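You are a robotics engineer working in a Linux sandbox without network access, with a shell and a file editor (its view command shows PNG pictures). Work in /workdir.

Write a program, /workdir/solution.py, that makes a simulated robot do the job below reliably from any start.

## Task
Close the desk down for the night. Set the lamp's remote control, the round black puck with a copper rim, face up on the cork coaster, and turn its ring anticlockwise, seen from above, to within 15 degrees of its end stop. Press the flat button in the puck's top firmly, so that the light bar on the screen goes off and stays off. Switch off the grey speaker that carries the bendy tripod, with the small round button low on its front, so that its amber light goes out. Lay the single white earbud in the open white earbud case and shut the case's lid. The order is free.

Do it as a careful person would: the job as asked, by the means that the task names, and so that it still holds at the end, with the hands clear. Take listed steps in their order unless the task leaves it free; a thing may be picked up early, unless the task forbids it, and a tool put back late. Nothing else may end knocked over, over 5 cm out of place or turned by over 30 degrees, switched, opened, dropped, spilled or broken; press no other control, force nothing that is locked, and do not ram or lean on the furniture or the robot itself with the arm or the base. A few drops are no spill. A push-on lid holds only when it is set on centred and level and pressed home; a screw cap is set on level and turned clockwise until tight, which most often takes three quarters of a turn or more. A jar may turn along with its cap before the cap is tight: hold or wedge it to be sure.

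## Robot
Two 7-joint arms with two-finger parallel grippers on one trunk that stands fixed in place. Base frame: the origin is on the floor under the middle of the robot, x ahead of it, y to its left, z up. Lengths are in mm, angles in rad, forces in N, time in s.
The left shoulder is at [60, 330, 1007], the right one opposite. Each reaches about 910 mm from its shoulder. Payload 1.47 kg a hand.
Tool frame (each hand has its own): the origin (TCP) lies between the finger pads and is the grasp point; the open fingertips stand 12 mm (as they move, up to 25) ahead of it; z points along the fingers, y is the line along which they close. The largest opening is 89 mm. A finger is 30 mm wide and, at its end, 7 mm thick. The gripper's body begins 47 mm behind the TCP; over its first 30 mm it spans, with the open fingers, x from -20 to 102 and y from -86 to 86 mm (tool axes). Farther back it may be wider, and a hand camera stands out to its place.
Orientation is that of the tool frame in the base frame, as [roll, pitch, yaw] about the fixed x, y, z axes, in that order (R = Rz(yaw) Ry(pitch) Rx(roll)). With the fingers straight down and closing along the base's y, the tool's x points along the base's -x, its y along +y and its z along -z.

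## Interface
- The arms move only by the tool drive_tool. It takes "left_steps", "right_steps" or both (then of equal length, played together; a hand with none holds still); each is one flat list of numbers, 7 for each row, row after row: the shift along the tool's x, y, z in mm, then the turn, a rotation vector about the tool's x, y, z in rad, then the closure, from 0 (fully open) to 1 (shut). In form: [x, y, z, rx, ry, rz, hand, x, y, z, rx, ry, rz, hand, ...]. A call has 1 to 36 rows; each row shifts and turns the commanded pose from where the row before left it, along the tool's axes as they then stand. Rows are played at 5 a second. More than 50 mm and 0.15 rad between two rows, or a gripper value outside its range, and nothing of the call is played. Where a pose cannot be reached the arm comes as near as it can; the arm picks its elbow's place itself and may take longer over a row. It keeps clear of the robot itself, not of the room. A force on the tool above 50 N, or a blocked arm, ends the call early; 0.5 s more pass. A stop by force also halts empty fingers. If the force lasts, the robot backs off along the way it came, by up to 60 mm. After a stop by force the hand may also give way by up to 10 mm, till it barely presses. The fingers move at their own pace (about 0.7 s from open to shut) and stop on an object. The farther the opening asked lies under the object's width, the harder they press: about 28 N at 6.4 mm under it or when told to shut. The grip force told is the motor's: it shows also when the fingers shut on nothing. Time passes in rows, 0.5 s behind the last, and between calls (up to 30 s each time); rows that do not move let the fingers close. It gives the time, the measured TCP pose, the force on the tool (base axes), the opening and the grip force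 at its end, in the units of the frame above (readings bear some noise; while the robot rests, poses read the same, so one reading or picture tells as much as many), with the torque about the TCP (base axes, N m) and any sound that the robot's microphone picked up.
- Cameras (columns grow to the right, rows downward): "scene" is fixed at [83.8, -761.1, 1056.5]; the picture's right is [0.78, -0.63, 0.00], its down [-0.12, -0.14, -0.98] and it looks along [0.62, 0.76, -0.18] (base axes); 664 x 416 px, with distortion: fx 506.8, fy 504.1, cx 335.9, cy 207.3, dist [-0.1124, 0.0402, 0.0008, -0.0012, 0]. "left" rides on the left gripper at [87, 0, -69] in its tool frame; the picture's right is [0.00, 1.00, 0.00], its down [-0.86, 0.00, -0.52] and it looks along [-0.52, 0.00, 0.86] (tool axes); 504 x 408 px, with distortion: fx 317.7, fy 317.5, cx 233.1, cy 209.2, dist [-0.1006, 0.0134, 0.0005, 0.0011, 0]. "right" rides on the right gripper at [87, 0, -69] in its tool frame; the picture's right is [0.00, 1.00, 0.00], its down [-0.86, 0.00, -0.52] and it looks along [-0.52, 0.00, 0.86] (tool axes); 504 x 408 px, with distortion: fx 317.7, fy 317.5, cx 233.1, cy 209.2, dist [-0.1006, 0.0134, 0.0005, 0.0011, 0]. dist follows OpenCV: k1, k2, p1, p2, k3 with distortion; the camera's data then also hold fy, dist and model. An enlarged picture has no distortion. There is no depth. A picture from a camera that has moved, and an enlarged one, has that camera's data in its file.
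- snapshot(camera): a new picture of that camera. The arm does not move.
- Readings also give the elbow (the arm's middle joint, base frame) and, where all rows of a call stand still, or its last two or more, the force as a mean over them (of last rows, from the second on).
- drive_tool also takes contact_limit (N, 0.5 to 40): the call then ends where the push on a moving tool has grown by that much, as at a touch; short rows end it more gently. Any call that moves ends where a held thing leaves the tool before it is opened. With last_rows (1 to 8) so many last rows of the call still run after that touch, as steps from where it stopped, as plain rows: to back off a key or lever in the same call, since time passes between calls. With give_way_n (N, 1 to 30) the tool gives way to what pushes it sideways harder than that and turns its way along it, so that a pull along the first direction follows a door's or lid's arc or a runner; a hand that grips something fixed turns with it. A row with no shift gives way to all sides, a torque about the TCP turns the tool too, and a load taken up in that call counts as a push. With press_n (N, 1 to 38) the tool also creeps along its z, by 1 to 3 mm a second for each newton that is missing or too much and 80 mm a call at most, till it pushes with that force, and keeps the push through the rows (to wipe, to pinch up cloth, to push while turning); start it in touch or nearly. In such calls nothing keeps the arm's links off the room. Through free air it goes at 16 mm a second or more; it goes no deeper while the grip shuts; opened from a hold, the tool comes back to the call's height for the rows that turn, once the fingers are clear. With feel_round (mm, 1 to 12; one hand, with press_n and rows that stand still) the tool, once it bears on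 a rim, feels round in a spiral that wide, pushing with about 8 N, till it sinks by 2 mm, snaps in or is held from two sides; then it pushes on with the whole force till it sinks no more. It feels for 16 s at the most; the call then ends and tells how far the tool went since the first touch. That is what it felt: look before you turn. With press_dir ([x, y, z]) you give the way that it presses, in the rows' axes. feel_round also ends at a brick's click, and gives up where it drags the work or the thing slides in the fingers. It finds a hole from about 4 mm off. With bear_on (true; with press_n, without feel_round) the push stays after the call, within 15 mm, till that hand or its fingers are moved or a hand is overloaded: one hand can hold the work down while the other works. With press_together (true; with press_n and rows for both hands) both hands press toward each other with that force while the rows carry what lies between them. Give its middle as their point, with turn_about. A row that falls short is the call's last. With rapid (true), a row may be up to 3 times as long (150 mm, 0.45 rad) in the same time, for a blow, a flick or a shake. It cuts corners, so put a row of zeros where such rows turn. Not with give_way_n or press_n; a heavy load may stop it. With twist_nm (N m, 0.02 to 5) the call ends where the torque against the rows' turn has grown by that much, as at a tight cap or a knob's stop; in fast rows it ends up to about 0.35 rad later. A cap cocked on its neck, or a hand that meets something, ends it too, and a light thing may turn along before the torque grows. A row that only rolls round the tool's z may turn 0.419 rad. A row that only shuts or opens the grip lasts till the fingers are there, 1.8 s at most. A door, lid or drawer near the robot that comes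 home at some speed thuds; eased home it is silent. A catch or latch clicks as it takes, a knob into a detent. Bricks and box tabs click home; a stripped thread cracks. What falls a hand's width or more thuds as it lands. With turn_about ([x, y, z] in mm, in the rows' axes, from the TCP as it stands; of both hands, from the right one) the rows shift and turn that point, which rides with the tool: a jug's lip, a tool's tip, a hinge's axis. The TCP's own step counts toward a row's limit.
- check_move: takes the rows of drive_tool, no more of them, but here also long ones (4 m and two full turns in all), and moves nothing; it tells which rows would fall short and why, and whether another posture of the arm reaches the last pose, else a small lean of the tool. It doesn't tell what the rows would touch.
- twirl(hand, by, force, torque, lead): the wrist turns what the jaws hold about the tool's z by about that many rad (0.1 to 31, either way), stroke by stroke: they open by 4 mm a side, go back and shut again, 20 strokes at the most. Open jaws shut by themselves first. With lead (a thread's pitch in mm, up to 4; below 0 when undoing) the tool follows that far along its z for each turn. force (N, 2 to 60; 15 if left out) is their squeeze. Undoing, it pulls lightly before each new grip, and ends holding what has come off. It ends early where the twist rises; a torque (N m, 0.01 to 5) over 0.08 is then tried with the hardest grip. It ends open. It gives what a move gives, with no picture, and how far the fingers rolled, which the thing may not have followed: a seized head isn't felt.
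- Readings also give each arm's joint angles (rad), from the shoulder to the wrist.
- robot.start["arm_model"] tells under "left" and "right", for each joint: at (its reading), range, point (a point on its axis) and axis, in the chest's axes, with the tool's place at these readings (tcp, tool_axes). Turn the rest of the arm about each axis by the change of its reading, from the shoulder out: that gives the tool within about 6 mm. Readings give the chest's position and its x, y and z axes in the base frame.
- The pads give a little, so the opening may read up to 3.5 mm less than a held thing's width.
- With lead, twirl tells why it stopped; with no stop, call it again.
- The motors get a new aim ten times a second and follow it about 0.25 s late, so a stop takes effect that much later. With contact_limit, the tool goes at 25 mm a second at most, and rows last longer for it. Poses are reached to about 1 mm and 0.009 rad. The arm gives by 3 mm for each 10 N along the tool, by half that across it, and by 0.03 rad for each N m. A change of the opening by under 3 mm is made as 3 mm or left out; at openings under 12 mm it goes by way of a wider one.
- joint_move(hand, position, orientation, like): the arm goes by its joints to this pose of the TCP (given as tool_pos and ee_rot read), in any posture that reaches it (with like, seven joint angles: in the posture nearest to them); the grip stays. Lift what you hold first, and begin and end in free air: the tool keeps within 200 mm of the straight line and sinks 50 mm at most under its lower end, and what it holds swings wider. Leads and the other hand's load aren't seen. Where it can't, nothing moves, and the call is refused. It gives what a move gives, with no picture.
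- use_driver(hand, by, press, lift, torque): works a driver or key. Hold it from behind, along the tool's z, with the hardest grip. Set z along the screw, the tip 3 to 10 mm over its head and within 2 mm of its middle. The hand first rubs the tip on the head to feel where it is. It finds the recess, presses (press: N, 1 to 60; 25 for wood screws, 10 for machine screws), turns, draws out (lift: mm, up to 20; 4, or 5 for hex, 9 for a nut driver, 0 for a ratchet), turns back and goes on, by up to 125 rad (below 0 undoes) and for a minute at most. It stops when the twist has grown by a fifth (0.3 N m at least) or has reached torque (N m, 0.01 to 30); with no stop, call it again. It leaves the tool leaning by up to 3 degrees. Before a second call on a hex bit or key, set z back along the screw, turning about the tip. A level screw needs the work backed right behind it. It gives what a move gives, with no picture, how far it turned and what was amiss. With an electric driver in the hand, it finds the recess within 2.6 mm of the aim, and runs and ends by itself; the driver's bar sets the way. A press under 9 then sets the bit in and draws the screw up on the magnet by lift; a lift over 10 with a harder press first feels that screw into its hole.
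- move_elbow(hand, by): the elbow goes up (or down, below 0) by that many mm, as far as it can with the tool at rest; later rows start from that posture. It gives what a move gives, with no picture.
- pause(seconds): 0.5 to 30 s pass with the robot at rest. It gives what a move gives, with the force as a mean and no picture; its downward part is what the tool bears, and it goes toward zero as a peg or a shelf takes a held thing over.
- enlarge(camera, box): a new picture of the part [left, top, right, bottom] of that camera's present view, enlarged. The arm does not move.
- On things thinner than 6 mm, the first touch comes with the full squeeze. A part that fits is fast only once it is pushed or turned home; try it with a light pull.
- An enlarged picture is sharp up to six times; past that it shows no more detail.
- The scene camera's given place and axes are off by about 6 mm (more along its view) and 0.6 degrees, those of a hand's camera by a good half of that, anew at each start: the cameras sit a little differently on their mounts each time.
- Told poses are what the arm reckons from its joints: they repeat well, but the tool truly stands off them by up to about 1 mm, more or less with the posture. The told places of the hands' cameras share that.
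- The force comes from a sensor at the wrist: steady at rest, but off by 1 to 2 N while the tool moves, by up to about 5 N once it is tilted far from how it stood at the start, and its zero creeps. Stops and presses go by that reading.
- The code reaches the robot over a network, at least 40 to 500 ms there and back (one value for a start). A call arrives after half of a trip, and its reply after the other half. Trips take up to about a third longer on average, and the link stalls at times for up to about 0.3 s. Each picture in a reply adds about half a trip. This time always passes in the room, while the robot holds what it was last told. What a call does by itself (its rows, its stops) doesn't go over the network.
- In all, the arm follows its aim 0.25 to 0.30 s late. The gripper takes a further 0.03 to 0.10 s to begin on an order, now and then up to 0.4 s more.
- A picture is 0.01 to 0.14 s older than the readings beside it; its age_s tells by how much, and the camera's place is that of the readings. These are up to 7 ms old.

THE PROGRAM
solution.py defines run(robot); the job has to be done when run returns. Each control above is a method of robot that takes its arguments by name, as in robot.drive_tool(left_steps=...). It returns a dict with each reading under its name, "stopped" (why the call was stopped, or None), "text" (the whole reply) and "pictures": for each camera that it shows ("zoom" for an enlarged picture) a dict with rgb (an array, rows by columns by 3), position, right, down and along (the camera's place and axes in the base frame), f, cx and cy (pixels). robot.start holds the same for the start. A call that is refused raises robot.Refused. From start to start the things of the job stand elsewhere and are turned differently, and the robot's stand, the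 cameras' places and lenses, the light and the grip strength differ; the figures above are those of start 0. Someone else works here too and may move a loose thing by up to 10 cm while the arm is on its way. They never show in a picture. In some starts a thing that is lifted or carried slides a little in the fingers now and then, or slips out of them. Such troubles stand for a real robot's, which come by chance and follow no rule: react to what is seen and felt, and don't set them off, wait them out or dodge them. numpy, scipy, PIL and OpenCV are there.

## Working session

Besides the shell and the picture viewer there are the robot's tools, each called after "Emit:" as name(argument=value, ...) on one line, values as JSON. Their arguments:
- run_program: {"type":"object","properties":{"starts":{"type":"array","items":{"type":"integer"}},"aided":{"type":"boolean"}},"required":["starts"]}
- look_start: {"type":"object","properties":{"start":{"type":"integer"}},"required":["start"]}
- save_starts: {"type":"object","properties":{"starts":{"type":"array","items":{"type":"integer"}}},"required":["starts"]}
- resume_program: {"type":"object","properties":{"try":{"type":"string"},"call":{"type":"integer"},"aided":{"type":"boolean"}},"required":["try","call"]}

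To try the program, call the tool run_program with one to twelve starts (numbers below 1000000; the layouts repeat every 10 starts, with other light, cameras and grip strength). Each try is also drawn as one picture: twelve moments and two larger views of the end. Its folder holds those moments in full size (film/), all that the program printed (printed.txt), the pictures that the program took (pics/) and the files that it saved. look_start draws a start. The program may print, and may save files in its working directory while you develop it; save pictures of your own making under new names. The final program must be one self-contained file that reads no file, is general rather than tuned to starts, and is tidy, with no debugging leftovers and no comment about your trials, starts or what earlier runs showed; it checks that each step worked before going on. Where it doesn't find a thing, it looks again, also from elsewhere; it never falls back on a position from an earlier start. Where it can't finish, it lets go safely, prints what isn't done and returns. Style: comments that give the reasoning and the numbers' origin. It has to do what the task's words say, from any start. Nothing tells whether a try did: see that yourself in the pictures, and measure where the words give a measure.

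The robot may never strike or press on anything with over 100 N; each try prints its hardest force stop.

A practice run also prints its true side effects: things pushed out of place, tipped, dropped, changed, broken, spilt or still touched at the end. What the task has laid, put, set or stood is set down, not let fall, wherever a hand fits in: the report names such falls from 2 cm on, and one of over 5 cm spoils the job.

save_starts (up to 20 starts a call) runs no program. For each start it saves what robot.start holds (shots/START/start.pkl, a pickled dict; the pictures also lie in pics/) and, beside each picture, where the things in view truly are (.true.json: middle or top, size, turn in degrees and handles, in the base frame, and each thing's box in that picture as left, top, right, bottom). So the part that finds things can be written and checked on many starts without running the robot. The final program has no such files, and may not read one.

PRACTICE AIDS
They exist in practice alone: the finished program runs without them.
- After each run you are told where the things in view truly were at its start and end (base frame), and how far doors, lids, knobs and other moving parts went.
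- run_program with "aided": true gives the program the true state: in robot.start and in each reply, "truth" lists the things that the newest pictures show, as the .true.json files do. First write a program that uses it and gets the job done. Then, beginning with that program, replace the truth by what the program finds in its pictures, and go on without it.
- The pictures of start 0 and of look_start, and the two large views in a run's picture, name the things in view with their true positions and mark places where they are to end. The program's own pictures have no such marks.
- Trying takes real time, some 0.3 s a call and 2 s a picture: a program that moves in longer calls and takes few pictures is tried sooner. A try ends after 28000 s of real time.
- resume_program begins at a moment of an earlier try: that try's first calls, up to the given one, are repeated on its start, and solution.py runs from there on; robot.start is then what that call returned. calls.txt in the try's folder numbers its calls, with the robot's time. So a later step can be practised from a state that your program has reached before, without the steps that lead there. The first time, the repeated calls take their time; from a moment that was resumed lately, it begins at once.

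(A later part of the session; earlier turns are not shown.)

```bash
cd /workdir && sed -n 1,330p tmp/src/40_job.py
```

```text
def cheapest(choices, failure):
    """The choice with the lowest cost out of (cost, choice) pairs."""
    if not choices:
        raise Hitch(failure)
    return min(choices, key=lambda pair: pair[0])[1]


class Job:
    """The right hand does the work; the left one only holds its camera on the light bar.
    A step returns True if its look shows it done. Otherwise it acts once, or raises Hitch."""

    def __init__(self, robot):
        self.robot = robot
        self.hand, self.watcher = Hand(robot, 'right'), Hand(robot, 'left')
        self.mat = self.corner = None   # the desk mat's height; the desk's near right corner
        self.speaker = None
        self.speaker_views = []         # earlier views that still show it where it stands
        self.known = {}                 # the last sighting of each loose thing
        self.close_up = None            # the enlarged view behind the last sighting
        self.doubted = {}               # the place from which a thing last seemed to have moved
        self.load, self.trail = None, []        # what the fingers took, and its way since
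        self.lid_down = self.ring_turned = False
        self.lit_bar = None             # the watcher's view before the last press

    def see_through(self, step):
        """Repeat a step until it finds itself done. Gives None, or why it is not done."""
        for _ in range(TURNS):
            reason = 'it did not hold'
            for action in (step, self.get_clear):
                try:
                    if action():
                        return None
                # The last two come of a picture that holds nothing to go by.
                except (Hitch, self.robot.Refused, ValueError, cv2.error) as hitch:
                    reason = str(hitch)
                    debug('HITCH', reason)
        return reason

    # -- getting about

    def headroom(self, position, axes):
        """How far the hand stays in front of the speaker, and of the screen, which stands
        some 60 mm farther back than the speaker's button."""
        offsets = position + BODY_CORNERS @ axes.T - self.speaker.position
        return -max((offsets @ unit(self.speaker.yaw)).max(), offsets[:, 0].max() - 60)

    def fits(self, position, heading):
        """Whether the upright hand can stand here: the last joint ends at 175 degrees."""
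        return (abs(self.hand.roll(position, heading)) < 155 * DEG
                and self.headroom(position, hand_axes(heading)) > 12)

    def free_air(self, position):
        """The nearest place where the hand can turn over without meeting anything: its
        body sweeps some 130 mm round the TCP."""
        return np.array([min(position[0], self.speaker.position[0] - 150), position[1],
                         max(position[2], self.mat + TRAVEL_HEIGHT)])

    def travel(self, position, axes):
        """Take the empty hand to a pose at hover height or above."""
        hand = self.hand
        if hand.is_at(position, axes, 2.0):
            return
        if Rotation.from_matrix(hand.axes.T @ axes).magnitude() > 0.1:
            leave = self.free_air(hand.position)
            if not hand.is_at(leave, hand.axes, 10.0):
                hand.follow([(at_height(hand.position, leave[2]), hand.axes), (leave, hand.axes)])
            hand.swing(self.free_air(position), axes)
        hand.move(position, axes)

    def hover(self, position, axes, opening, over):
        """Stand above a pose and take a last look at the thing that it is for, as someone
        may have moved it."""
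        self.travel(at_height(position, self.mat + HOVER_HEIGHT), axes)
        self.hand.open_to(opening)
        again = fit([self.hand.look()], over, (2.5, 1.5))
        debug('still there', again, gap(again.position, over.position))
        self.confirm(over, again.score > LIKELY and gap(again.position, over.position) < 6)

    def confirm(self, found, seen):
        """Start afresh if a thing is not seen where it was. It may just be hidden from this
        side, so such a doubt counts only once for one place."""
        name = found.shape.name
        if not seen and (name not in self.doubted or gap(self.doubted[name], found.position) > 3):
            self.doubted[name] = found.position
            raise Hitch(f'the {name} has moved')

    def lower(self, position):
        """Go down through what should be free air. The force reads up to 2 N off in motion."""
        if self.hand.feel(position, 4, 4):
            raise Hitch('something is in the way of the fingers')

    def take(self, found, narrowest, widest):
        """Shut the fingers on a thing, and check by their opening that they have it."""
        hand, opening = self.hand, self.hand.width
        hand.open_to(0)
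        debug('take', found.shape.name, hand.width, hand.position)
        if not narrowest < hand.width < widest:
            hand.open_to(opening)
            raise Hitch(f'the fingers missed the {found.shape.name}')
        self.load, self.trail = found, [(hand.position + UP * 10, hand.axes)]

    def carry(self, poses):
        hand, self.trail = self.hand, self.trail + poses
        hand.follow(poses, 15)
        debug('carried', hand.width, hand.stopped, hand.position)
        if hand.stopped or not hand.holding:
            raise Hitch(f'the {self.load.shape.name} slipped or met something on the way')
        hand.move(*poses[-1])

    def set_down(self, opening):
        """Lower the held thing until something bears it, and open the fingers."""
        hand = self.hand
        hand.feel(at_height(hand.position, self.mat + 15), 2.5, 1.5)
        debug('set down', hand.position, hand.width, hand.stopped)
        # If it is the fingers that touch, they must not drag as they open.
        hand.follow([(hand.position + UP * 1.2, hand.axes)])
        hand.open_to(opening)

    def get_clear(self):
        """End a turn: a thing that is still held goes back the way it came; the hand rises."""
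        hand = self.hand
        if self.load:
            hand.play([np.zeros(6)] * 2)        # if it has slipped out, the fingers shut meanwhile
            if hand.holding:
                reached = np.argmin([gap(position, hand.position) + np.abs(axes - hand.axes).sum()
                                     for position, axes in self.trail])
                hand.follow(self.trail[reached::-1], 15)
                self.set_down(hand.width + 10)
            self.known[self.load.shape.name] = self.load._replace(
                position=at_height(hand.position, self.load.position[2]))
            self.load = None
        if self.mat and hand.position[2] < self.mat + HOVER_HEIGHT:
            hand.follow([(at_height(hand.position, self.mat + HOVER_HEIGHT), hand.axes)], 15)

    def stand_back(self):
        self.travel(*DESK_LOOKOUTS[0])
        return True

    # -- finding things

    def survey(self):
        """Look the desk over, and from the same pictures learn how the camera sits."""
        hand = self.hand
        # The left hand first gets out from over the desk's middle, with its fingers shut.
        self.watcher.closure = 1.0
        self.watcher.move(LAMP_LOOKOUT[0] + [-90, 0, 140])
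        self.watcher.swing(*LAMP_LOOKOUT)
        views = []
        for pose in (SPEAKER_LOOKOUTS[0], *DESK_LOOKOUTS[:2]):
            hand.swing(*pose)
            views.append(hand.look())
        self.recalibrate(views)
        self.find_speaker(views[0])
        # Views from both sides and from close above tell the mount's shift from its turn.
        # They face the desk between the shoulders' middle and the right arm, before the speaker.
        middle = np.array([self.speaker.position[0] - 160, -140, self.mat])
        for heading in (100 * DEG, 260 * DEG):
            axes = hand_axes(heading, 12 * DEG)
            self.travel(middle - axes @ (CAMERA_AT + 290 * CAMERA_ALONG), axes)
            views.append(hand.look())
        views += [self.look_down(middle + [-20, side, 0]) for side in (110, -20, -130)]
        self.recalibrate(views)
        self.speaker = fit(self.speaker_views, self.speaker, (3.0, 1.5), in_depth=True)
        for shape in (CASE, EARBUD, COASTER, PUCK):
            leads = [found for view in views[1:3] for found in self.scan(view, shape)]
            if leads:
                self.known[shape.name] = max(leads, key=lambda found: found.score)
        # The features lie on mat and desk alike; the puck's sharp rim tells the mat's own height.
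        if PUCK.name in self.known:
            puck = fit(views[1:], self.known[PUCK.name], (2.0, 1.0), in_depth=True)
            if puck.score > SURE and abs(puck.position[2] - self.mat) < 6:
                self.mat = puck.position[2]
        debug('survey', self.mat, *self.known.values())
        return True

    def recalibrate(self, views):
        self.hand.mount, points = calibrate(views)
        self.mat, self.corner = desk_top(points)
        for view in views:
            view.remount(self.hand.mount)

    def find_speaker(self, view):
        """The speaker with the tripod stands at the desk's right end, and the lookouts face
        that end, so that its twin on the left is out of the picture."""
        for pose in (*SPEAKER_LOOKOUTS[1:], None):
            found = max(search_speaker(view), key=lambda f: f.score)
            if found.score > SURE:
                self.speaker, self.speaker_views = found, [view]
                return
            if pose:
                self.hand.swing(*pose)
                view = self.hand.look()
        raise Hitch('the speaker was not found')

    def floor(self, shape, position):
        """The height of what a thing lies on. The case is mostly on the bare desk, 3 mm
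        under the mat; from straight above, that little changes nothing."""
        coaster = self.known.get(COASTER.name)
        if shape is not COASTER and coaster and gap(position, coaster.position) < COASTER_RADIUS:
            return self.mat + COASTER_HEIGHT
        return self.mat - 3 * (shape is CASE or shape is SHUT_CASE)

    def scan(self, view, shape):
        """The likely places of a thing anywhere in a view of the desk."""
        sight = view.axes[:, 2]
        middle = view.position + sight * (self.mat - view.position[2]) / sight[2]
        return [found for found in search(view, shape, self.mat, middle, 260)
                if found.score > LIKELY]

    def look_down(self, point, hidden=()):
        """A view from straight above a point, or as near to that as there is room. From
        235 mm it takes in 150 mm to every side, and the fingers stay above hover height."""
        position = at_height(point, self.mat + 235) - LOOK_DOWN @ CAMERA_AT
        position[0] -= max(0, 30 - self.headroom(position, LOOK_DOWN))
        self.travel(position, LOOK_DOWN)
        self.hand.open_to(FULL_WIDTH)
        return self.hand.look(hidden)

    def inspect(self, shape, near, hidden=()):
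        """The thing's exact place if it lies within 130 mm of `near`, which covers being
        moved by 10 cm; else None. It is measured from nearly straight above."""
        for _ in range(2):
            view = self.look_down(near, hidden)
            found = max(search(view, shape, self.floor(shape, near), near, 130),
                        key=lambda f: f.score, default=None)
            if not found or found.score < LIKELY:
                return None
            near, offset = found.position, gap(found.position, near)
            if offset < 40:
                break
        self.close_up = self.hand.look_closer(view, near + UP * shape.level, shape.radius + 16)
        found = found._replace(position=at_height(near, self.floor(shape, near)))
        found = fit([self.close_up], found, (2.0, 0.8))
        debug('inspect', found)
        if found.score < SURE:
            return None
        self.known[shape.name] = found
        return found

    def locate(self, shape, hidden=()):
        """Find a thing afresh: where it was last seen, then from each lookout in turn."""
        def leads():
            if shape.name in self.known:
                yield self.known[shape.name]
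            for pose in DESK_LOOKOUTS:
                self.travel(*pose)
                self.hand.open_to(FULL_WIDTH)
                yield from self.scan(self.hand.look(hidden), shape)[:2]

        for lead in leads():
            found = self.inspect(shape, lead.position, hidden)
            if found:
                return found
        raise Hitch(f'the {shape.name} was not found')

    def obstacles(self, *shapes):
        """Points all over those of these things that have been seen."""
        return np.vstack([np.zeros((0, 3))] + [
            self.known[shape.name].place(solid) for shape in shapes if shape.name in self.known
            for solid in ([PUCK_BODY] if shape is PUCK else shape.solids)])

    # -- the earbud

    def put_earbud_away(self):
        # From above a shut case looks much like a bare tray, so the touch has to agree.
        if self.lid_down and self.inspect(SHUT_CASE, self.known[CASE.name].position):
            del self.known[CASE.name]
            return True
        case = self.locate(CASE)
        bud = self.earbud_at_tray(case)
        if not bud:
            self.lay_earbud(case)
        elif tray_room(case, bud.solids()[0]) > 1 and tray_room(case, bud.solids()[1]) > 2.5:
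            self.shut_lid(case)
        else:                                   # a stem on the 2.5 mm wall would jam the lid
            self.nudge(bud, [case.position + UP * (TRAY_HEIGHT + 1.5)], case.solids()[1])
        return False

    def earbud_at_tray(self, case):
        """The earbud, if the close-up of the case shows its middle well inside the rim, which
        itself looks much like a stem. The tray's floor is 3 mm thick."""
        leads = search(self.close_up, EARBUD_ON_WHITE, case.position[2] + 3, case.position, 18)
        buds = [fit([self.close_up], lead, (0.8,)) for lead in leads]
        debug('in tray', *[x for bud in buds if bud.score > 0.45 for x in (bud, *[tray_room(case, s) for s in bud.solids()])])
        return max((b for b in buds if b.score > LIKELY and tray_room(case, [b.position]) > 6),
                   key=lambda bud: bud.score, default=None)

    def lay_earbud(self, case):
        hand = self.hand
        bud = self.locate(EARBUD)
        try:
            grip, heading, opening = self.plan_pinch(bud)
        except Hitch:
            self.push_into_the_open(bud)
            return
        release, release_heading = self.plan_release(case, (bud.position - grip) @ unit(heading))
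        route = self.plan_route(grip, heading, release, release_heading)
        debug('route', len(route), [np.round(p[:2]).tolist() for p, _ in route[::max(1, len(route) // 4)]], route[-1][0], heading / DEG, release_heading / DEG)
        grip, axes = hand.reaching(grip, heading)
        self.hover(grip, axes, opening, bud)
        # The fingertips feel for the surface and rise a little, so as not to scrape it.
        self.lower(grip + UP * 10)
        hand.feel(grip - UP * 8, 2.5, 1.5)
        hand.follow([(hand.position + UP * 1.5, hand.axes)])
        self.take(bud, 4, 20)                   # the stem is 5.6 mm thick and the ball 14 to 16
        # The case may be moved meanwhile, even into the way. So it is checked before setting
        # off, before the fingers come near it, and over it.
        near = max(sum(gap(position, release) > 65 for position, _ in route), 1)
        for part in filter(None, (route[:1], route[1:near], route[near:])):
            self.carry(part)
            self.confirm(case, faintly_shows(hand.look(), case))
        self.set_down(RELEASE_WIDTH)

    def push_into_the_open(self, bud):
        """Get an earbud away from the case or the puck, but not toward the desk's edges."""
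        obstacles = self.obstacles(CASE, PUCK)

        def room(goal):
            return min(*(gap(goal, point) for point in obstacles), *(goal[:2] - self.corner))

        self.nudge(bud, sorted(bud.position + circle(35, 3, 24), key=room, reverse=True), obstacles)

    def nudge(self, bud, goals, obstacles):
        """Push the earbud with the flat side of the shut fingers, their tips at the goal's
        height, to the first of these goals to which they have a way."""
        for goal, aside, turn in itertools.product(goals, (0, -9, 9), (-90, 90)):
            way = np.arctan2(*(goal - bud.position)[1::-1])
            heading = way + turn * DEG
```

```bash
cd /workdir && sed -n 331,700p tmp/src/40_job.py
```

```text
            # A finger is 7 mm thick; it comes down 6 mm behind the earbud.
            rear = ((np.vstack(bud.solids()) - bud.position) @ unit(way)).min() - 7
            end = goal + rear * unit(way) + aside * unit(heading) + UP * tip_reach(0)
            path = np.linspace(end - (gap(goal, bud.position) + 6) * unit(way), end, 6)
            if all(self.fits(p, heading) and finger_room(obstacles, p, heading, 0) > 1.5
                   for p in path):
                debug('nudge', path[0], end, heading / DEG)
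                start, axes = self.hand.reaching(path[0], heading)
                self.hover(start, axes, FULL_WIDTH, bud)
                self.hand.open_to(0)
                self.lower(start)
                self.hand.feel(start + end - path[0], 4, 3)
                return
        raise Hitch('there is no room for the fingers at the earbud')

    def plan_pinch(self, bud):
        """Where and how to take the earbud by its ball. Best is square to the stem and in
        the middle of the fingers; near the lid or the puck the hand turns or shifts aside.
        Costs here and below are in mm of room given up."""
        obstacles, choices = self.obstacles(CASE, PUCK), []
        ball = bud.place([-BALL_OFFSET, 0, 0])
        for turn, end, shift, opening in itertools.product(
                (0, -15, 15, -30, 30), (0, 180), (4, 8, 0, -4, -8), (30, 24)):
            if opening < 30 and abs(turn) > 15:
                continue                        # a finger would come down on the stem
            position = ball + shift * unit(bud.yaw + turn * DEG) + UP * tip_reach(opening)
            heading = bud.yaw + (turn + end) * DEG
            room = finger_room(obstacles, position, heading, opening)
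            if room > 1.5 and self.fits(position, heading):
                cost = (-min(room, 6) + abs(turn) / 25 + abs(shift - 4) / 6 + (opening < 30)
                        + abs(self.hand.roll(position, heading)) / 10)
                choices.append((cost, (position, heading, opening)))
        return cheapest(choices, 'there is no room for the fingers round the earbud')

    def plan_release(self, case, ahead):
        """The hand's pose in the tray, for an earbud whose middle is `ahead` mm along the
        heading. The fingers have to clear the lid, and should pass inside the rim."""
        lid = case.solids()[1]
        rim = case.place(rounded_box(TRAY_HALF - 2.5, TRAY_HEIGHT))
        choices = []
        for turn, slack in itertools.product(range(0, 360, 10), (0, -1.5, 1.5, -3, 3)):
            heading = case.yaw + turn * DEG
            position = (case.position + (slack - ahead) * unit(heading)
                        + UP * (4 + tip_reach(RELEASE_WIDTH)))
            room = finger_room(lid, position, heading, RELEASE_WIDTH)
            if room > 2 and self.fits(position, heading):
                snug = np.clip(finger_room(rim, position, heading, RELEASE_WIDTH), -3, 2)
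                cost = (-min(room, 6) - snug + abs(slack) / 3
                        + abs(self.hand.roll(position, heading)) / 5)
                choices.append((cost, (position, heading)))
        return cheapest(choices, 'there is no room for the fingers in the case')

    def plan_route(self, start, heading, goal, goal_heading):
        """Poses for carrying the earbud low and over the desk, so that a slip is only a short
        fall: the shortest way round case and puck by two corners, with the wrist turned
        between them. If there is none, the way leads over them."""
        hand, obstacles = self.hand, self.obstacles(CASE, PUCK)
        # 22 mm up, the earbud passes over the cable, the keyboard and the tray's rim.
        start, goal = (at_height(p, self.mat + 22 + tip_reach(BALL_WIDTH)) for p in (start, goal))
        first, last = hand.roll(start, heading), hand.roll(goal, goal_heading)

        def leg(a, b, roll_a, roll_b):
            count = int(max(np.linalg.norm(b - a) / 8, abs(roll_b - roll_a) / (7 * DEG))) + 2
            for position, roll in zip(np.linspace(a, b, count), np.linspace(roll_a, roll_b, count)):
                yield position, hand.bearing(position) + np.pi + roll

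        def room(position, heading):
            """Round the fingers, round the hand and to the desk's edges, up to what is enough."""
            return np.minimum([finger_room(obstacles, position, heading, BALL_WIDTH),
                               self.headroom(position, hand_axes(heading)),
                               *(position[:2] - self.corner)], [6, 14, 30, 30])

        def corners(end, heading, roll):
            """Places from which a straight leg reaches this end, nowhere tighter than it."""
            needed = room(end, heading) - 1
            around = [end] + [end + p for r in (25, 50, 75, 100) for p in circle(r, count=16)]
            return [corner for corner in around
                    if all(np.all(room(*pose) > needed) for pose in leg(end, corner, roll, roll))]

        needed = np.minimum(room(start, heading), room(goal, goal_heading)) - 1
        ways = itertools.product(corners(start, heading, first), corners(goal, goal_heading, last))
        for a, b in sorted(ways, key=lambda w: gap(start, w[0]) + gap(*w) + gap(w[1], goal)):
            if all(np.all(room(*pose) > needed) for pose in leg(a, b, first, last)):
                break
        else:
            a, b = (at_height(p, self.mat + HOVER_HEIGHT) for p in (start, goal))
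        return [hand.reaching(*pose) for pose in (
            *leg(start, a, first, first), *leg(a, b, first, last), *leg(b, goal, last, last))]

    def shut_lid(self, case):
        """Push the lid over from behind with the shut fingers, along its arc."""
        hand = self.hand
        # The fingertips' leading edge runs 34 mm from the hinge, well inside the lid's
        # 44 mm, and starts 9 mm behind the open lid. Magnets take the last 15 degrees.
        arc = [[-25, 0, 34]] + [34 * np.array([np.cos(a), 0, np.sin(a)])
                                for a in np.linspace(90, 30, 7) * DEG]
        edge = case.place(HINGE + arc) + UP * tip_reach(0)
        choices = []
        for turn in np.arange(0, 360, 15) * DEG:
            # The shut fingertips make a block of 30 by 14 mm; best is a flat side ahead.
            path = edge - (15 * abs(np.cos(turn)) + 7 * abs(np.sin(turn))) * unit(case.yaw)
            if all(self.fits(p, case.yaw + turn) for p in path[[0, -1]]):
                cost = abs(np.sin(2 * turn)) + abs(hand.roll(path[0], case.yaw + turn)) / 10
                choices.append((cost, [hand.reaching(p, case.yaw + turn) for p in path]))
        (start, axes), *push = cheapest(choices, 'there is no room for the hand behind the lid')
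        self.hover(start, axes, FULL_WIDTH, case)
        hand.open_to(0)
        self.lower(start)
        hand.clicked = False
        hand.follow(push, 3)
        touched = hand.feel(push[-1][0] - UP * 14, 3, 1.5)
        top = hand.position[2] - tip_reach(0) - case.position[2]
        debug('lid', hand.clicked, touched, top, hand.lean(start))
        self.lid_down = hand.clicked or (touched and top < TRAY_HEIGHT + LID_THICKNESS + 2)

    # -- the speaker

    def switch_speaker_off(self):
        hand = self.hand
        # Nearly level, and turned 30 degrees to the left of the speaker's depth.
        bearing = self.speaker.yaw + 30 * DEG
        axes = hand_axes(bearing + np.pi, 80 * DEG, bearing)
        self.travel(self.speaker.position - 140 * axes[:, 2], axes)
        hand.open_to(BRACE_WIDTH)
        view = hand.look_closer(hand.look(), self.speaker.place([5, 50, 10]), 85)
        speaker = fit([view, *self.speaker_views], self.speaker, (4.0, 2.0, 1.0), in_depth=True)
        debug('speaker', speaker, speaker_lit(view, speaker))
        if speaker.score < SURE:
            hand.swing(*SPEAKER_LOOKOUTS[0])
            self.find_speaker(hand.look())
            raise Hitch('the speaker was not where it had been')
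        self.speaker, self.speaker_views = speaker, []
        if not speaker_lit(view, speaker):
            return True
        self.press_speaker(axes)
        return False

    def press_speaker(self, axes):
        """The speaker, top-heavy with its tripod, rocks back sooner than its button gives. So
        the right finger steadies it by its side wall, 31 mm from the button, while the edge
        of the left finger presses."""
        hand, speaker = self.hand, self.speaker
        inward, left = unit(speaker.yaw), unit(speaker.yaw + np.pi / 2)
        edge = axes @ [11, np.sign(axes[:, 1] @ left) * BRACE_WIDTH / 2, tip_reach(BRACE_WIDTH)]
        ready = speaker.position - edge - 5 * inward - 8 * left
        hand.move(ready - 35 * inward, axes)

        def steps(count, deeper, leftward):
            hand.play([np.r_[axes.T @ (deeper * inward + leftward * left), 0, 0, 0]] * count)

        try:
            if hand.feel(ready, 2.5, 3) or not hand.feel(ready + 16 * left, 1.5, 1):
                raise Hitch("the fingers missed the speaker's corner")
            debug('braced', (hand.position + edge - speaker.position) @ np.c_[inward, left, UP])
            hand.clicked = False
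            # Step by step to the click: 5 mm of gap, 2 of travel and 4 for what may be off.
            # The slight drift to the left keeps the finger on the wall.
            for k in range(9):
                steps(1, 1.2, 0.15)
                if hand.clicked or hand.stopped:
                    break
            debug('pressed', k, hand.clicked)
            steps(3, -3, 0.3)
        finally:
            steps(6, -6, -2)

    # -- the lamp

    def ring_pose(self, place, heading, lean):
        """The pose in which the fingertips hold the ring alone, 3 mm above the puck's base.
        A leaning hand holds it near the fingertips' lower corner."""
        axes = hand_axes(heading, lean, heading + np.pi)
        tips = np.array([-16 * np.sin(lean), 0, tip_reach(2 * PUCK_RADIUS)])
        return place + UP * (RING_FOOT + 3) - axes @ tips, axes

    def grip_ring(self, puck, heading, lean):
        position, axes = self.ring_pose(puck.position, heading, lean)
        self.hover(position, axes, FULL_WIDTH, puck)
        self.lower(position)
        self.take(puck, 2 * PUCK_RADIUS - 5, 2 * PUCK_RADIUS + 5)

    def set_puck_on_coaster(self):
        hand = self.hand
        puck = self.locate(PUCK)
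        coaster = self.locate(COASTER, hidden=[puck.place(PUCK_BODY)])
        # The coaster's radius is 13.5 mm larger than the puck's, so this is well within it.
        if gap(puck.position, coaster.position) < 8:
            return True
        farther = max(puck.position, coaster.position, key=hand.lean)
        lean, obstacles, choices = hand.lean(farther), self.obstacles(CASE, SHUT_CASE), []
        for heading in hand.bearing(farther) + np.arange(0, 360, 15) * DEG:
            roll = abs(hand.roll(farther, heading))
            grip, _ = self.ring_pose(puck.position, heading, lean)
            if (self.fits(grip, heading) and self.fits(coaster.position, heading)
                    and (roll < OUTWARD or not lean)):
                room = finger_room(obstacles, grip, heading, FULL_WIDTH)
                choices.append((roll - min(room, 8), heading))
        heading = cheapest(choices, 'there is no room for the hand at the puck')
        self.grip_ring(puck, heading, lean)
        # 26 mm up, the puck passes over the coaster, the keyboard and the shut case.
        self.carry([self.ring_pose(at_height(found.position, self.mat + 26), heading, lean)
                    for found in (puck, coaster)])
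        self.set_down(FULL_WIDTH)
        return False

    def turn_ring(self):
        hand = self.hand
        puck = self.locate(PUCK)
        travel = ring_travel(self.close_up, puck)
        debug('ring travel', travel and travel / DEG)
        if travel is None:
            raise Hitch("the puck's face does not show")
        # Both ends of the half turn look alike, so it takes a turn to be sure of the stop.
        # 6 of the 15 degrees allowed leave the rest for the error of the reading.
        if self.ring_turned and travel < 6 * DEG:
            return True
        # The stop cannot be felt: beyond it the light puck just turns along.
        turn, lean = max(travel, 15 * DEG) + 4 * DEG, hand.lean(puck.position)
        if lean:
            turn = min(turn, 2 * OUTWARD)
        self.grip_ring(puck, hand.bearing(puck.position) + np.pi - turn / 2, lean)
        rows, upward = int(turn / (7 * DEG)) + 1, hand.axes.T @ UP
        # The push keeps the base from turning along before the stop.
        hand.play([np.r_[0, 0, 0, upward * turn / rows]] * rows + [np.zeros(6)] * 2,
                  press_n=6, press_dir=(-upward).tolist(),
                  turn_about=(hand.axes.T @ at_height(puck.position - hand.position, 0)).tolist())
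        hand.open_to(FULL_WIDTH)
        self.ring_turned = True
        return False

    def switch_lamp_off(self):
        """The button toggles, and a dimmed bar hardly lights the desk. So a press is judged
        by the bar's own strip: over 100 pixels of it go dark in the watcher's picture."""
        hand = self.hand
        debug('streak', self.lit_bar and dark_streak(self.lit_bar, self.watcher.look()))
        if self.lit_bar and dark_streak(self.lit_bar, self.watcher.look()) > 50:
            return True
        puck = self.locate(PUCK)
        # The shut fingers are as broad as the button, so the tilted hand's edge presses.
        touch = puck.position + UP * (PUCK_HEIGHT + 1) - LOOK_DOWN @ [-15, 0, tip_reach(0)]
        self.hover(touch, LOOK_DOWN, FULL_WIDTH, puck)
        hand.open_to(0)
        self.lit_bar = self.watcher.look()
        self.lower(touch + UP * 6)
        # 10 N is a firm press with a finger.
        hand.clicked = False
        hand.feel(touch - UP * 12, 10, 1.2)
        debug('button', hand.clicked, hand.position - touch)
        self.get_clear()
        # It has to stay off, so the look comes only after a while.
        self.robot.pause(seconds=5)
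        return False


def debug(*items):
    def short(x):
        if isinstance(x, Found):
            return f'[{x.shape.name} {np.round(x.position, 1)} {x.yaw / DEG:.0f} s={x.score:.2f}]' + (f' lean{np.round(x.lean / DEG)}' if x.shape.play else '')
        return np.round(x, 2) if isinstance(x, (np.ndarray, float)) else x
    with open('debug.txt', 'a') as f:
        print(*map(short, items), file=f)


def run(robot):
    job = Job(robot)
    reason = job.see_through(job.survey)
    if reason:
        print(f'Nothing is done: {reason}.')
        return
    # The lamp comes last, so that the rest is done in its light.
    earbud = [('the earbud in its shut case', job.put_earbud_away)]
    others = [('the speaker off', job.switch_speaker_off),
              ('the puck on the coaster', job.set_puck_on_coaster),
              ('the ring at its stop', job.turn_ring),
              ('the light bar off', job.switch_lamp_off)]
    undone = {}
    # A second round checks that what could be undone since still holds.
    for name, step in earbud + others + others + [('the hand clear', job.stand_back)]:
        undone[name] = undone.get(name) or job.see_through(step)
    for name, reason in undone.items():
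        if reason:
            print(f'Not done: {name} ({reason}).')
    if not any(undone.values()):
        print('The desk is closed down.')
```

```bash
cd /workdir && cat tmp/src/00_head.py tmp/src/10_camera.py tmp/src/25_readings.py
```

```text
"""Close the desk down: earbud into its case and the lid shut, speaker off, the lamp's remote
onto the coaster, its ring to the stop, and the light bar off.

Things are found by laying the outlines of simple solids on the edges in the hand camera's
pictures. The last millimetres of every move are made by feel. Each step first looks whether
it is done and acts only if it is not, so the same code checks the result and tries again.
Lengths are in mm, angles in rad, and places in the robot's base frame.
"""
import itertools
from collections import namedtuple

import cv2
import numpy as np
from scipy.optimize import least_squares, minimize
from scipy.spatial.transform import Rotation

DEG = np.pi / 180
UP = np.array([0.0, 0.0, 1.0])


# ---------------------------------------------------------------- geometry

def unit(angle):
    """Level unit vector at this bearing."""
    return np.array([np.cos(angle), np.sin(angle), 0.0])


def about_z(angle):
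    return Rotation.from_rotvec(UP * angle).as_matrix()


def wrap(angle):
    return (angle + np.pi) % (2 * np.pi) - np.pi


def at_height(point, z):
    return np.array([point[0], point[1], z], float)


def gap(a, b):
    """Level distance between two points."""
    return float(np.hypot(a[0] - b[0], a[1] - b[1]))


def circle(radius, z=0.0, count=36):
    t = np.linspace(0, 2 * np.pi, count, endpoint=False)
    return np.c_[radius * np.cos(t), radius * np.sin(t), np.full(count, z)]


# ---------------------------------------------------------------- the gripper's shape
# In the tool frame, from the robot's description and from pictures of the gripper.

FULL_WIDTH = 88.8                       # the opening reads this at closure 0
CAMERA_AT, CAMERA_ALONG = np.array([87.0, 0.0, -69.0]), np.array([-0.516, 0.0, 0.857])
BODY_CORNERS = np.array([[x, y * side, z] for x, y in ((-45, 45), (-20, 86), (20, 86), (102, 35))
                         for side in (-1, 1) for z in (-47, -110)], float)
# A row is the distance behind the fingertip, and the half breadth and the thickness there.
FINGER_PROFILE = np.array([[0, 15, 7], [30, 15, 11], [46, 19, 18], [61, 19, 33], [72, 19, 40]])


def hand_axes(heading, tilt=0.0, toward=0.0):
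    """Tool axes with the fingers down and the camera looking along `heading`; the
    fingers are then swung up by `tilt` toward the bearing `toward`."""
    swing = Rotation.from_rotvec(unit(toward - np.pi / 2) * tilt).as_matrix()
    return swing @ about_z(heading) @ np.diag([-1.0, 1.0, -1.0])


def tip_reach(width):
    """How far the fingertips stand ahead of the TCP. They swing on 54.7 mm links,
    from the stated 12 mm when open to nearly 25 mm."""
    return np.sqrt(54.7 ** 2 - (width / 2 - 9.4) ** 2) - 30.0


def finger_solids(width):
    """The fingers, each as two convex pieces."""
    return [np.array([[x * breadth, side * (width / 2 + y * thickness), tip_reach(width) - back]
                      for back, breadth, thickness in piece for x in (-1, 1) for y in (0, 1)])
            for side in (-1, 1) for piece in (FINGER_PROFILE[:3], FINGER_PROFILE[2:])]


def finger_room(points, position, heading, width):
    """The level distance from these points to the upright hand's fingers, taken as one
    block that widens upward. It holds for the way down as well."""
    local = (points - position) @ about_z(heading)
    above = local[:, 2] + tip_reach(width)
    breadth, thickness = (np.interp(above, FINGER_PROFILE[:, 0], FINGER_PROFILE[:, k])
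                          for k in (1, 2))
    along, across = np.abs(local[:, 0]) - breadth, np.abs(local[:, 1]) - width / 2 - thickness
    distance = np.where((along > 0) & (across > 0), np.hypot(along, across),
                        np.maximum(along, across))
    return distance[above > -3].min(initial=50.0)


# ---------------------------------------------------------------- pictures

class View:
    """A picture with its camera. `mount` corrects the told camera pose (shift in mm and
    rotation vector, in the camera's axes); `hidden` are solids that block the sight."""

    def __init__(self, picture, mount=np.zeros(6), hidden=()):
        self.rgb = np.asarray(picture['rgb'])[..., :3]
        self.told = (np.array(picture['position'], float),
                     np.array([picture[k] for k in ('right', 'down', 'along')], float).T)
        self.focal = np.array([picture['f'], picture.get('fy', picture['f'])], float)
        self.centre = np.array([picture['cx'], picture['cy']], float)
        self.dist = np.array(picture.get('dist', [0] * 5), float)
        self.hidden = hidden
        self.remount(mount)

    def remount(self, mount):
        position, axes = self.told
        self.position = position + axes @ mount[:3]
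        self.axes = axes @ Rotation.from_rotvec(mount[3:]).as_matrix()
        self.free = np.ones(self.rgb.shape[:2], np.float32)
        for solid in self.hidden:
            cv2.fillConvexPoly(self.free, cv2.convexHull(np.int32(self.project(solid))), 0)

    def project(self, points):
        local = (np.asarray(points, float) - self.position) @ self.axes
        depth = np.maximum(local[..., 2], 1.0)
        x, y = (np.clip(local[..., k] / depth, -3, 3) for k in (0, 1))
        k1, k2, p1, p2, k3 = self.dist
        r2 = x * x + y * y
        radial = 1 + r2 * (k1 + r2 * (k2 + r2 * k3))
        bent = np.stack([x * radial + 2 * p1 * x * y + p2 * (r2 + 2 * x * x),
                         y * radial + 2 * p2 * x * y + p1 * (r2 + 2 * y * y)], -1)
        return bent * self.focal + self.centre

    def sights(self, pixels):
        """Unit lines of sight of these pixels, in the camera's axes."""
        bent = (np.reshape(pixels, (-1, 1, 2)) - self.centre) / self.focal
        flat = cv2.undistortPoints(bent, np.eye(3), self.dist)[:, 0]
        rays = np.c_[flat, np.ones(len(flat))]
        return rays / np.linalg.norm(rays, axis=1, keepdims=True)

    def scale(self, point):
        """Pixels per mm at this point."""
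        return self.focal[0] / max((point - self.position) @ self.axes[:, 2], 1.0)

    def visible(self, pixels):
        return sample(self.free, pixels) > 0.99


def sample(image, pixels):
    """Values of a float image at an array of pixels; zero outside the picture."""
    pixels = np.asarray(pixels, np.float32)
    shape = pixels.shape[:-1] + image.shape[2:]
    if not pixels.size:
        return np.zeros(shape)
    grid = pixels.reshape(-1, pixels.shape[-2], 2)
    return cv2.remap(image, grid, None, cv2.INTER_LINEAR).reshape(shape)


def closest_approach(first, first_rays, second, second_rays):
    """For pairs of rays from two points: the angle by which they miss each other, and
    the point where they pass."""
    base = second - first
    normal = np.cross(first_rays, second_rays)
    size = np.maximum(np.linalg.norm(normal, axis=1), 1e-6)
    reach = np.sum(np.cross(base, second_rays) * normal, axis=1) / size ** 2
    miss = np.sum(base * normal, axis=1) / size / np.maximum(reach, 50.0)
    return miss, first + first_rays * reach[:, None]


def calibrate(views):
    """Find how the hand camera truly sits: the mount correction that makes the lines of
    sight to the same features meet. Also gives those features' places."""
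    sift = cv2.SIFT_create(1500, contrastThreshold=0.02)
    features = []
    for view in views:
        grey = cv2.cvtColor(view.rgb, cv2.COLOR_RGB2GRAY)
        keys, codes = sift.detectAndCompute(grey, np.uint8(view.free))
        # OpenCV's SIFT reports places a quarter of a pixel too far right and down.
        features.append((view.sights(np.array([k.pt for k in keys]) - 0.25), codes))
    pairs = []
    for i, j in itertools.combinations(range(len(views)), 2):
        matches = cv2.BFMatcher().knnMatch(features[i][1], features[j][1], k=2)
        good = [(a.queryIdx, a.trainIdx) for a, b in matches if a.distance < 0.75 * b.distance]
        if good:
            mine, theirs = np.transpose(good)
            pairs.append((i, features[i][0][mine], j, features[j][0][theirs]))

    def meet(mount):
        turn = Rotation.from_rotvec(mount[3:]).as_matrix()
        poses = [(p + axes @ mount[:3], (axes @ turn).T) for p, axes in (v.told for v in views)]
        found = [closest_approach(poses[i][0], a @ poses[i][1], poses[j][0], b @ poses[j][1])
                 for i, a, j, b in pairs]
        return [np.concatenate(part) for part in zip(*found)]

    # The stated mounting error (3 to 4 mm, 0.35 degrees in all) serves as the prior.
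    spread = np.array([2.0] * 3 + [0.2 * DEG] * 3)
    mount = np.zeros(6)
    for gate in (0.03, 0.008, 0.004):
        kept = np.abs(meet(mount)[0]) < gate
        mount = least_squares(lambda m: np.r_[meet(m)[0][kept] / (gate / 2), m / spread],
                              mount, x_scale=spread, loss='soft_l1').x
    return mount, meet(mount)[1][kept]


# ---------------------------------------------------------------- reading states

def desk_top(points):
    """The height of the desk top and its near right corner: the level, well above the floor,
    that the largest area of features shares (by count, the keyboard would win)."""
    cells = {}
    for point in points[points[:, 2] > 400]:
        cells.setdefault((point[0] // 30, point[1] // 30), []).append(point[2])
    levels = np.array([np.median(cell) for cell in cells.values()])
    alike = np.abs(levels[:, None] - levels) < 4
    height = np.median(levels[alike[alike.sum(1).argmax()]])
    return height, points[np.abs(points[:, 2] - height) < 5, :2].min(0)


def faintly_shows(view, found):
    """Whether the colour changes in any way along most of what is in sight of a thing's
    outline, give or take 3 mm. From behind, the glossy lid is hardly brighter than the wood."""
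    reach = 2.0 * view.scale(found.position)
    image = np.dstack([tone(view, channel, 0.4 * reach) for channel in range(3)])
    shares = []
    for shift in (np.zeros(3), *circle(1.5, count=6), *circle(3.0, count=8)):
        inner, outer = across_outline(view, image, found._replace(position=found.position + shift),
                                      reach)
        changes = np.linalg.norm(inner - outer, axis=1) > 0.2
        shares.append(changes.mean() if len(changes) > 10 else 1.0)
    debug('faint', len(changes), max(shares), float(np.median(shares)))
    return max(shares) > 0.75


def ring_travel(view, puck):
    """How far the ring can still turn anticlockwise, up to a half turn; None if the puck's
    face does not show. The ring carries a white mark, 23 to 31 mm from the middle, and the
    button a word that stays with the base. At the end stop the mark is in line with it."""
    image = tone(view, 1, 0.8)
    top = puck.position + UP * PUCK_HEIGHT
    spokes = np.stack([top + circle(radius, count=360) for radius in (25, 27, 29)])
    around = sample(image, view.project(spokes)).mean(0)
    # Against its own flanks, since the lamp's glare lies broadly on the ring.
    mark = around - np.maximum(np.roll(around, 8), np.roll(around, -8))
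    ticks = np.arange(-9, 9.1, 0.25)
    spots = ticks[:, None] + 1j * ticks
    patch = sample(image, view.project(top + np.dstack([spots.real, spots.imag, 0 * spots.real])))
    ink = cv2.morphologyEx(patch, cv2.MORPH_TOPHAT, np.ones((17, 17), np.uint8))
    ink = np.maximum(ink - 0.4 * ink.max(), 0) * (np.abs(spots) < 9)
    spots -= np.average(spots, weights=ink + 1e-9)
    moment = np.sum(ink * spots ** 2)
    if mark.max() < 0.25 or abs(moment) <= 0.5 * np.sum(ink * np.abs(spots) ** 2):
        return None
    pointer = np.angle(np.sum(np.maximum(mark - mark.max() / 2, 0)
                              * np.exp(1j * np.arange(360) * DEG)))
    line = np.angle(moment) / 2 - 3 * DEG    # the L's foot and the T's bar skew the word LIGHT
    # A reading just short of zero is the stop, not a half turn to go.
    return (line - pointer + 10 * DEG) % np.pi - 10 * DEG


def speaker_lit(view, speaker):
    """Lit, the indicator is brighter than the grey front above it; out, it is nearly black."""
    patch = SPEAKER_LIGHT + circle(1.5, count=8)[:, ::-1]
    light, front = sample(tone(view, 0, 1.0),
                          view.project(speaker.place([patch, patch + UP * 16]))).mean(1)
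    return light > front


def dark_streak(lit, now):
    """The length in pixels of the longest streak above the camera's level that glowed in the
    view `lit` and is dark `now`. The light bar's strip is the only such thing up there."""
    before, after = (tone(view, 0, 0.7) for view in (lit, now))
    rows, columns = np.indices(before.shape)
    rays = lit.sights(np.dstack([columns, rows])) @ lit.axes.T
    overhead = rays[:, 2].reshape(before.shape) > 0.1
    fall = before - after
    fall -= np.median(fall[overhead])        # the camera sets its own exposure
    gone = np.uint8(overhead & (fall > 0.3) & (before > np.log(150)))
    _, _, boxes, _ = cv2.connectedComponentsWithStats(cv2.dilate(gone, np.ones((5, 5), np.uint8)))
    return np.hypot(boxes[1:, 2], boxes[1:, 3]).max(initial=0)
```

```bash
cd /workdir && cat tmp/src/20_vision.py; cat tmp/t27.py
```

```text
# ---------------------------------------------------------------- shapes
# Each thing is a set of convex solids, in mm, with z up from the surface it lies on.
# The sizes are those of the things themselves, read off rectified close-ups.

PUCK_RADIUS, PUCK_HEIGHT, RING_FOOT = 36.5, 32.0, 16.0
PUCK_BODY = np.vstack([circle(PUCK_RADIUS, z, 72) for z in (0, PUCK_HEIGHT)])
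COASTER_RADIUS, COASTER_HEIGHT = 50.0, 6.0
TRAY_HALF = np.array([22.2, 28.5])      # toward the front, along the hinge
TRAY_HEIGHT, LID_THICKNESS, LID_OPEN = 13.5, 9.0, 100 * DEG
HINGE = np.array([-22.0, 0.0, TRAY_HEIGHT])
BUD_HALF_LENGTH, BALL_OFFSET, BALL_WIDTH = 14.3, 6.3, 14.6


def rounded_box(half, z):
    """The case's outline, a superellipse."""
    ring = circle(1.0, count=40)[:, :2]
    return np.c_[half * np.sign(ring) * np.abs(ring) ** 0.56, np.full(len(ring), z)]


def tray_room(case, points):
    """How far these points stay within the outline of a case's tray."""
    rim = np.float32(case.place(rounded_box(TRAY_HALF, TRAY_HEIGHT))[:, :2])
    return min(cv2.pointPolygonTest(rim, (float(x), float(y)), True) for x, y, _ in points)


def case_solids(lid_angle):
    """Tray and lid, x toward the front. Both have a straight wall and a bevelled back."""
    def shell(*layers):
        return np.vstack([rounded_box(TRAY_HALF - inset, TRAY_HEIGHT + z) for inset, z in layers])
    lid = shell((0, 0.3), (0, 5), (3.7, LID_THICKNESS))
    return [shell((0, 0), (1.5, -6.5), (4.5, -TRAY_HEIGHT)),
            Rotation.from_euler('y', -lid_angle).apply(lid - HINGE) + HINGE]


def earbud_solids():
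    """Ball and stem, x along the stem."""
    ball = np.vstack([circle(np.cos(a), np.sin(a), 24) for a in np.arange(-60, 90, 20) * DEG])
    stem = circle(2.8, count=12)[:, ::-1]
    return [ball * [7.8, BALL_WIDTH / 2, 5.5] + [-BALL_OFFSET, 0, 5.5],
            np.vstack([stem + [x, 0, 5.0] for x in (-2.0, BUD_HALF_LENGTH)])]


def speaker_solids():
    """The dark parts of the speaker's grey front: button, indicator strip and woofer.
    The origin is the button's top, x points into the speaker and y to its left."""
    def disc(radius, x, y, z):
        return circle(radius)[:, ::-1] + [x, y, z]
    return [np.vstack([disc(6.3, x, 0, 0) for x in (0, 5.5)]),
            np.vstack([disc(3.0, 5.2, y, z) for y in (23.5, 120.0) for z in (-4.2, 4.2)]),
            disc(61.0, 5.0, 60.0, 88.0)]


# channel: the colour in which the thing stands out best (blue parts white from wood and
#   red print; red parts copper and cork from black).
# contrast: the step in log brightness that makes a clear edge; 0.4 is half as bright again.
#   It is below zero for a thing that is darker than what surrounds it.
# level: the height of the main outline. turns: how many yaws a search has to try.
# play: how far it may lean. The case may rest on the 4 mm cable, and its lid is loose.
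Shape = namedtuple('Shape', 'name solids channel contrast level radius turns play', defaults=[0])
CASE = Shape('earbud case', case_solids(LID_OPEN), 2, 0.4, TRAY_HEIGHT, 48, 24, 18 * DEG)
SHUT_CASE = Shape('shut case', [np.vstack(case_solids(0.0))], 2, 0.4, TRAY_HEIGHT, 36, 24)
EARBUD = Shape('earbud', earbud_solids(), 2, 0.4, 5.5, 16, 18)
EARBUD_ON_WHITE = EARBUD._replace(contrast=0.2)     # only its own shadow outlines it there
PUCK = Shape('puck', [circle(33.0, PUCK_HEIGHT)], 0, -0.4, PUCK_HEIGHT, 38, 1)
COASTER = Shape('coaster', [np.vstack([circle(COASTER_RADIUS, z) for z in (0, COASTER_HEIGHT)])],
                0, 0.4, COASTER_HEIGHT, 52, 1)
SPEAKER = Shape('speaker', speaker_solids(), 1, -0.4, 0.0, 80, 41)
SPEAKER_LIGHT = np.array([5.0, 117.5, 0.0])


class Found(namedtuple('Found', 'shape position yaw score lean', defaults=[np.zeros(2)])):
    """A thing at a place. The score is the share of its outline that shows as an edge. The
    lean, toward its own x and y, is slight and so is taken as a shear about the main outline."""

    def place(self, points):
        points = np.asarray(points, float)
        shear = (points[..., 2:] - self.shape.level) * np.r_[self.lean, 0]
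        return self.position + (points + shear) @ about_z(self.yaw).T

    def solids(self):
        return [self.place(solid) for solid in self.shape.solids]


# ---------------------------------------------------------------- finding things

def tone(view, channel, blur):
    """One colour on a log scale, so that contrasts hold in any light and colour cast."""
    return np.log(cv2.GaussianBlur(view.rgb[..., channel].astype(np.float32), (0, 0), blur) + 12)


def edge_vote(shape, inner, outer):
    """From -1 to 1. More than a clear edge counts for little, so that a whole faint outline
    beats a few glaring lines."""
    return np.tanh((inner - outer) / shape.contrast)


def outline(point_sets, count):
    """Points and outward normals along the joint outline of 2-D convex sets."""
    rims = []
    for points in point_sets:
        hull = cv2.convexHull(np.float32(points))[:, 0]
        hull = np.vstack([hull, hull[:1]])
        run = np.r_[0, np.cumsum(np.linalg.norm(np.diff(hull, axis=0), axis=1))]
        at = np.linspace(0, run[-1], count, endpoint=False)
        rim = np.c_[np.interp(at, run, hull[:, 0]), np.interp(at, run, hull[:, 1])]
        along = np.roll(rim, -1, 0) - np.roll(rim, 1, 0)
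        along /= np.linalg.norm(along, axis=1, keepdims=True) + 1e-9
        rims.append((rim, along[:, ::-1] * [1, -1], run[-1] / count))
    parts = []
    for k, (rim, normals, _) in enumerate(rims):
        bare = np.ones(count, bool)
        for other, facing, spacing in rims[:k] + rims[k + 1:]:
            bare &= (rim @ facing.T - np.sum(other * facing, 1)).max(1) > spacing / 2
        parts.append((rim[bare], normals[bare]))
    return [np.concatenate(part) for part in zip(*parts)]


def across_outline(view, image, found, reach):
    """The image `reach` pixels inside and outside a thing's outline, where that is in sight."""
    rim, normals = outline([view.project(s) for s in found.solids()], 48)
    across = np.stack([rim - normals * reach, rim + normals * reach])
    return sample(image, across)[:, view.visible(across).all(0)]


def fit(views, found, reaches, in_depth=False):
    """Shift and turn a thing until its outline lies on the edges in these views, first
    with a long reach (mm) and then with a short one. Its height stays, unless in_depth."""
    shape = found.shape
    free = [0, 1] + [2] * in_depth + [3] * (shape.turns > 1) + [4, 5] * (shape.play > 0)

    def moved(start, change):
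        full = np.zeros(6)
        full[free] = change
        turn = full[3:] / (0.6 * shape.radius)
        return start._replace(position=start.position + full[:3], yaw=wrap(start.yaw + turn[0]),
                              lean=np.clip(start.lean + turn[1:], -shape.play, shape.play))

    for reach in reaches:
        spans = [max(reach * view.scale(found.position), 1.3) for view in views]
        images = [tone(v, shape.channel, 0.5 * s) for v, s in zip(views, spans)]

        def misfit(change):
            tried = moved(found, change)
            votes = edge_vote(shape, *np.hstack(
                [across_outline(v, image, tried, s) for v, image, s in zip(views, images, spans)]))
            # An outline that is mostly out of sight proves little.
            return -votes.sum() / max(len(votes), 20 * len(shape.solids))

        simplex = np.vstack([np.zeros(len(free)), np.eye(len(free)) * reach])
        best = minimize(misfit, simplex[0], method='Nelder-Mead',
                        options=dict(initial_simplex=simplex, xatol=reach / 15, fatol=0.003))
        found = moved(found, best.x)._replace(score=-best.fun)
    return found


def peaks(score, spacing, count):
    """Row and column of the highest local maxima."""
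    highest = cv2.dilate(score, np.ones((2 * spacing + 1,) * 2, np.uint8))
    rows, columns = np.nonzero((score >= highest) & (score > 0))
    order = np.argsort(-score[rows, columns])[:count]
    return zip(rows[order], columns[order])


def search(view, shape, floor, near, span, count=4):
    """The likeliest places of a thing that lies at height `floor` within `span` of `near`,
    best first. The view is laid flat as a map, over which the outline is slid and turned."""
    cell = 1.0 if shape.radius < 40 else 2.0
    margin = int(shape.radius / cell) + 8
    size = 2 * int(span / cell) + 1
    ticks = (np.arange(size + 2 * margin) - margin - size // 2) * cell
    east, north = np.meshgrid(near[0] + ticks, near[1] + ticks, indexing='ij')
    pixels = view.project(np.dstack([east, north, np.full_like(east, floor + shape.level)]))
    blur = 0.7 * cell * view.scale(at_height(near, floor))
    chart = sample(tone(view, shape.channel, blur), pixels)
    chart[~view.visible(pixels)] = np.nan
    # A part that stands up, like the lid, has no fixed outline on the map.
    flat = [solid[:, :2] for solid in shape.solids if solid[:, 2].max() < shape.level + 15]
    rim, normals = outline(flat, 32 // len(flat))
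    sides = np.stack([rim / cell - 1.5 * normals, rim / cell + 1.5 * normals], 1)
    yaws = np.arange(shape.turns) * 2 * np.pi / shape.turns
    scores = np.zeros((shape.turns, size, size), np.float32)
    for score, yaw in zip(scores, yaws):
        for pair in np.int32(np.round(sides @ about_z(yaw)[:2, :2].T)) + margin:
            vote = edge_vote(shape, *(chart[a:a + size, b:b + size] for a, b in pair))
            score += np.where(np.isnan(vote), 0, vote)
    flips = (0.0,) if len(flat) == len(shape.solids) else np.arange(4) * np.pi / 2
    guesses = [Found(shape, at_height(near[:2] + ticks[[a + margin, b + margin]], floor),
                     yaws[scores[:, a, b].argmax()] + flip, 0.0)
               for a, b in peaks(scores.max(0), int(10 / cell), count) for flip in flips]
    return sorted((fit([view], g, (3.0, 1.5)) for g in guesses), key=lambda f: -f.score)


def search_speaker(view):
    """The likeliest place of the speaker. Each small dark spot is tried as its button, at
    every distance and yaw, and judged by whether strip and woofer then show as well."""
    image = tone(view, SPEAKER.channel, 1.0)
    spots = np.max([np.min([np.roll(image, np.int32(np.round(step[:2])), (0, 1))
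                            for step in circle(radius, count=12)], 0) - image
                    for radius in (6, 9, 13)], 0) * view.free
    rim, normals = outline([solid[:, 1:] for solid in SPEAKER.solids], 24)
    sides = np.stack([np.c_[np.full(len(rim), 5.0), rim + way * normals] for way in (-3, 3)])
    yaws = np.linspace(-60, 60, SPEAKER.turns) * DEG
    turned = np.stack([sides @ about_z(yaw).T for yaw in yaws])
    guesses = []
    for row, column in peaks(spots, 5, 20):
        ray = view.axes @ view.sights([column, row])[0]
        places = view.position + np.geomspace(180, 700, 60)[:, None] * ray
        pixels = view.project(places[:, None, None, None] + turned)
        values = sample(image, pixels)
        votes = edge_vote(SPEAKER, values[:, :, 0], values[:, :, 1]) * view.visible(pixels).all(2)
        a, b = np.unravel_index(votes.mean(2).argmax(), votes.shape[:2])
        guesses.append(Found(SPEAKER, places[a], yaws[b], votes[a, b].mean()))
    guesses.sort(key=lambda f: -f.score)
    return [fit([view], guess, (3.0, 1.5), in_depth=True) for guess in guesses[:2]]
from rp import *
import collections,pickle,time
from multiprocessing import Pool
sol.debug=lambda *a:None
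class R:
    start=pickle.load(open('../shots/0/start.pkl','rb'))
    class Refused(Exception): pass
class Stop(Exception): pass
def one(seed):
    rng=np.random.default_rng(seed); j=Job(R); j.mat=763.
    off=np.array([rng.choice([0,50,100]),rng.choice([0,-50]),0.])
    j.speaker=Found(SPEAKER,np.array([770,-367,920.])+off,-17*DEG,1); j.corner=(np.array([497,-402,0])+off)[:2]
    while True:
        c=np.array([rng.uniform(520,640),rng.uniform(-375,-262),760])+off
        b=np.array([rng.uniform(525,650),rng.uniform(-215,-50),763])+off
        p=np.array([rng.uniform(537,575),rng.uniform(-175,-80),763])+off
        if gap(b,p)>58 and gap(b,c)>58: break
    case=Found(CASE,c,rng.uniform(-np.pi,np.pi),1); bud=Found(EARBUD,b,rng.uniform(-np.pi,np.pi),1)
    j.known={CASE.name:case,PUCK.name:Found(PUCK,p,0,1),EARBUD.name:bud}
    def stop(*a): raise Stop
    j.hover=stop; out=[]
    t=time.time()
    try:
        g,h,o=j.plan_pinch(bud); out.append('pinch')
        r,rh=j.plan_release(case,(bud.position-g)@unit(h)); out.append('release')
        route=j.plan_route(g,h,r,rh); out.append('high' if max(q[2] for q,_ in route)>830 else 'low')
        if max(gap(q,j.hand.shoulder) for q,_ in route)>708: out.append('FAR')
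    except Hitch as e:
        out.append(str(e))
        if len(out)==1:
            try: j.push_into_the_open(bud)
            except Stop: out.append('nudged')
            except Hitch: out.append('STUCK')
    try: j.shut_lid(case)
    except Stop: out.append('lid')
    except Hitch as e: out.append(str(e))
    return tuple(out),time.time()-t,(c-off).round(),round(case.yaw/DEG),(b-off).round(),round(bud.yaw/DEG),off
with Pool(6) as P: res=P.map(one,range(600))
for k,n in collections.Counter(r[0] for r in res).most_common(): print(n,k,[r[2:] for r in res if r[0]==k][:2] if n<100 else '')
print(max(r[1] for r in res))
```

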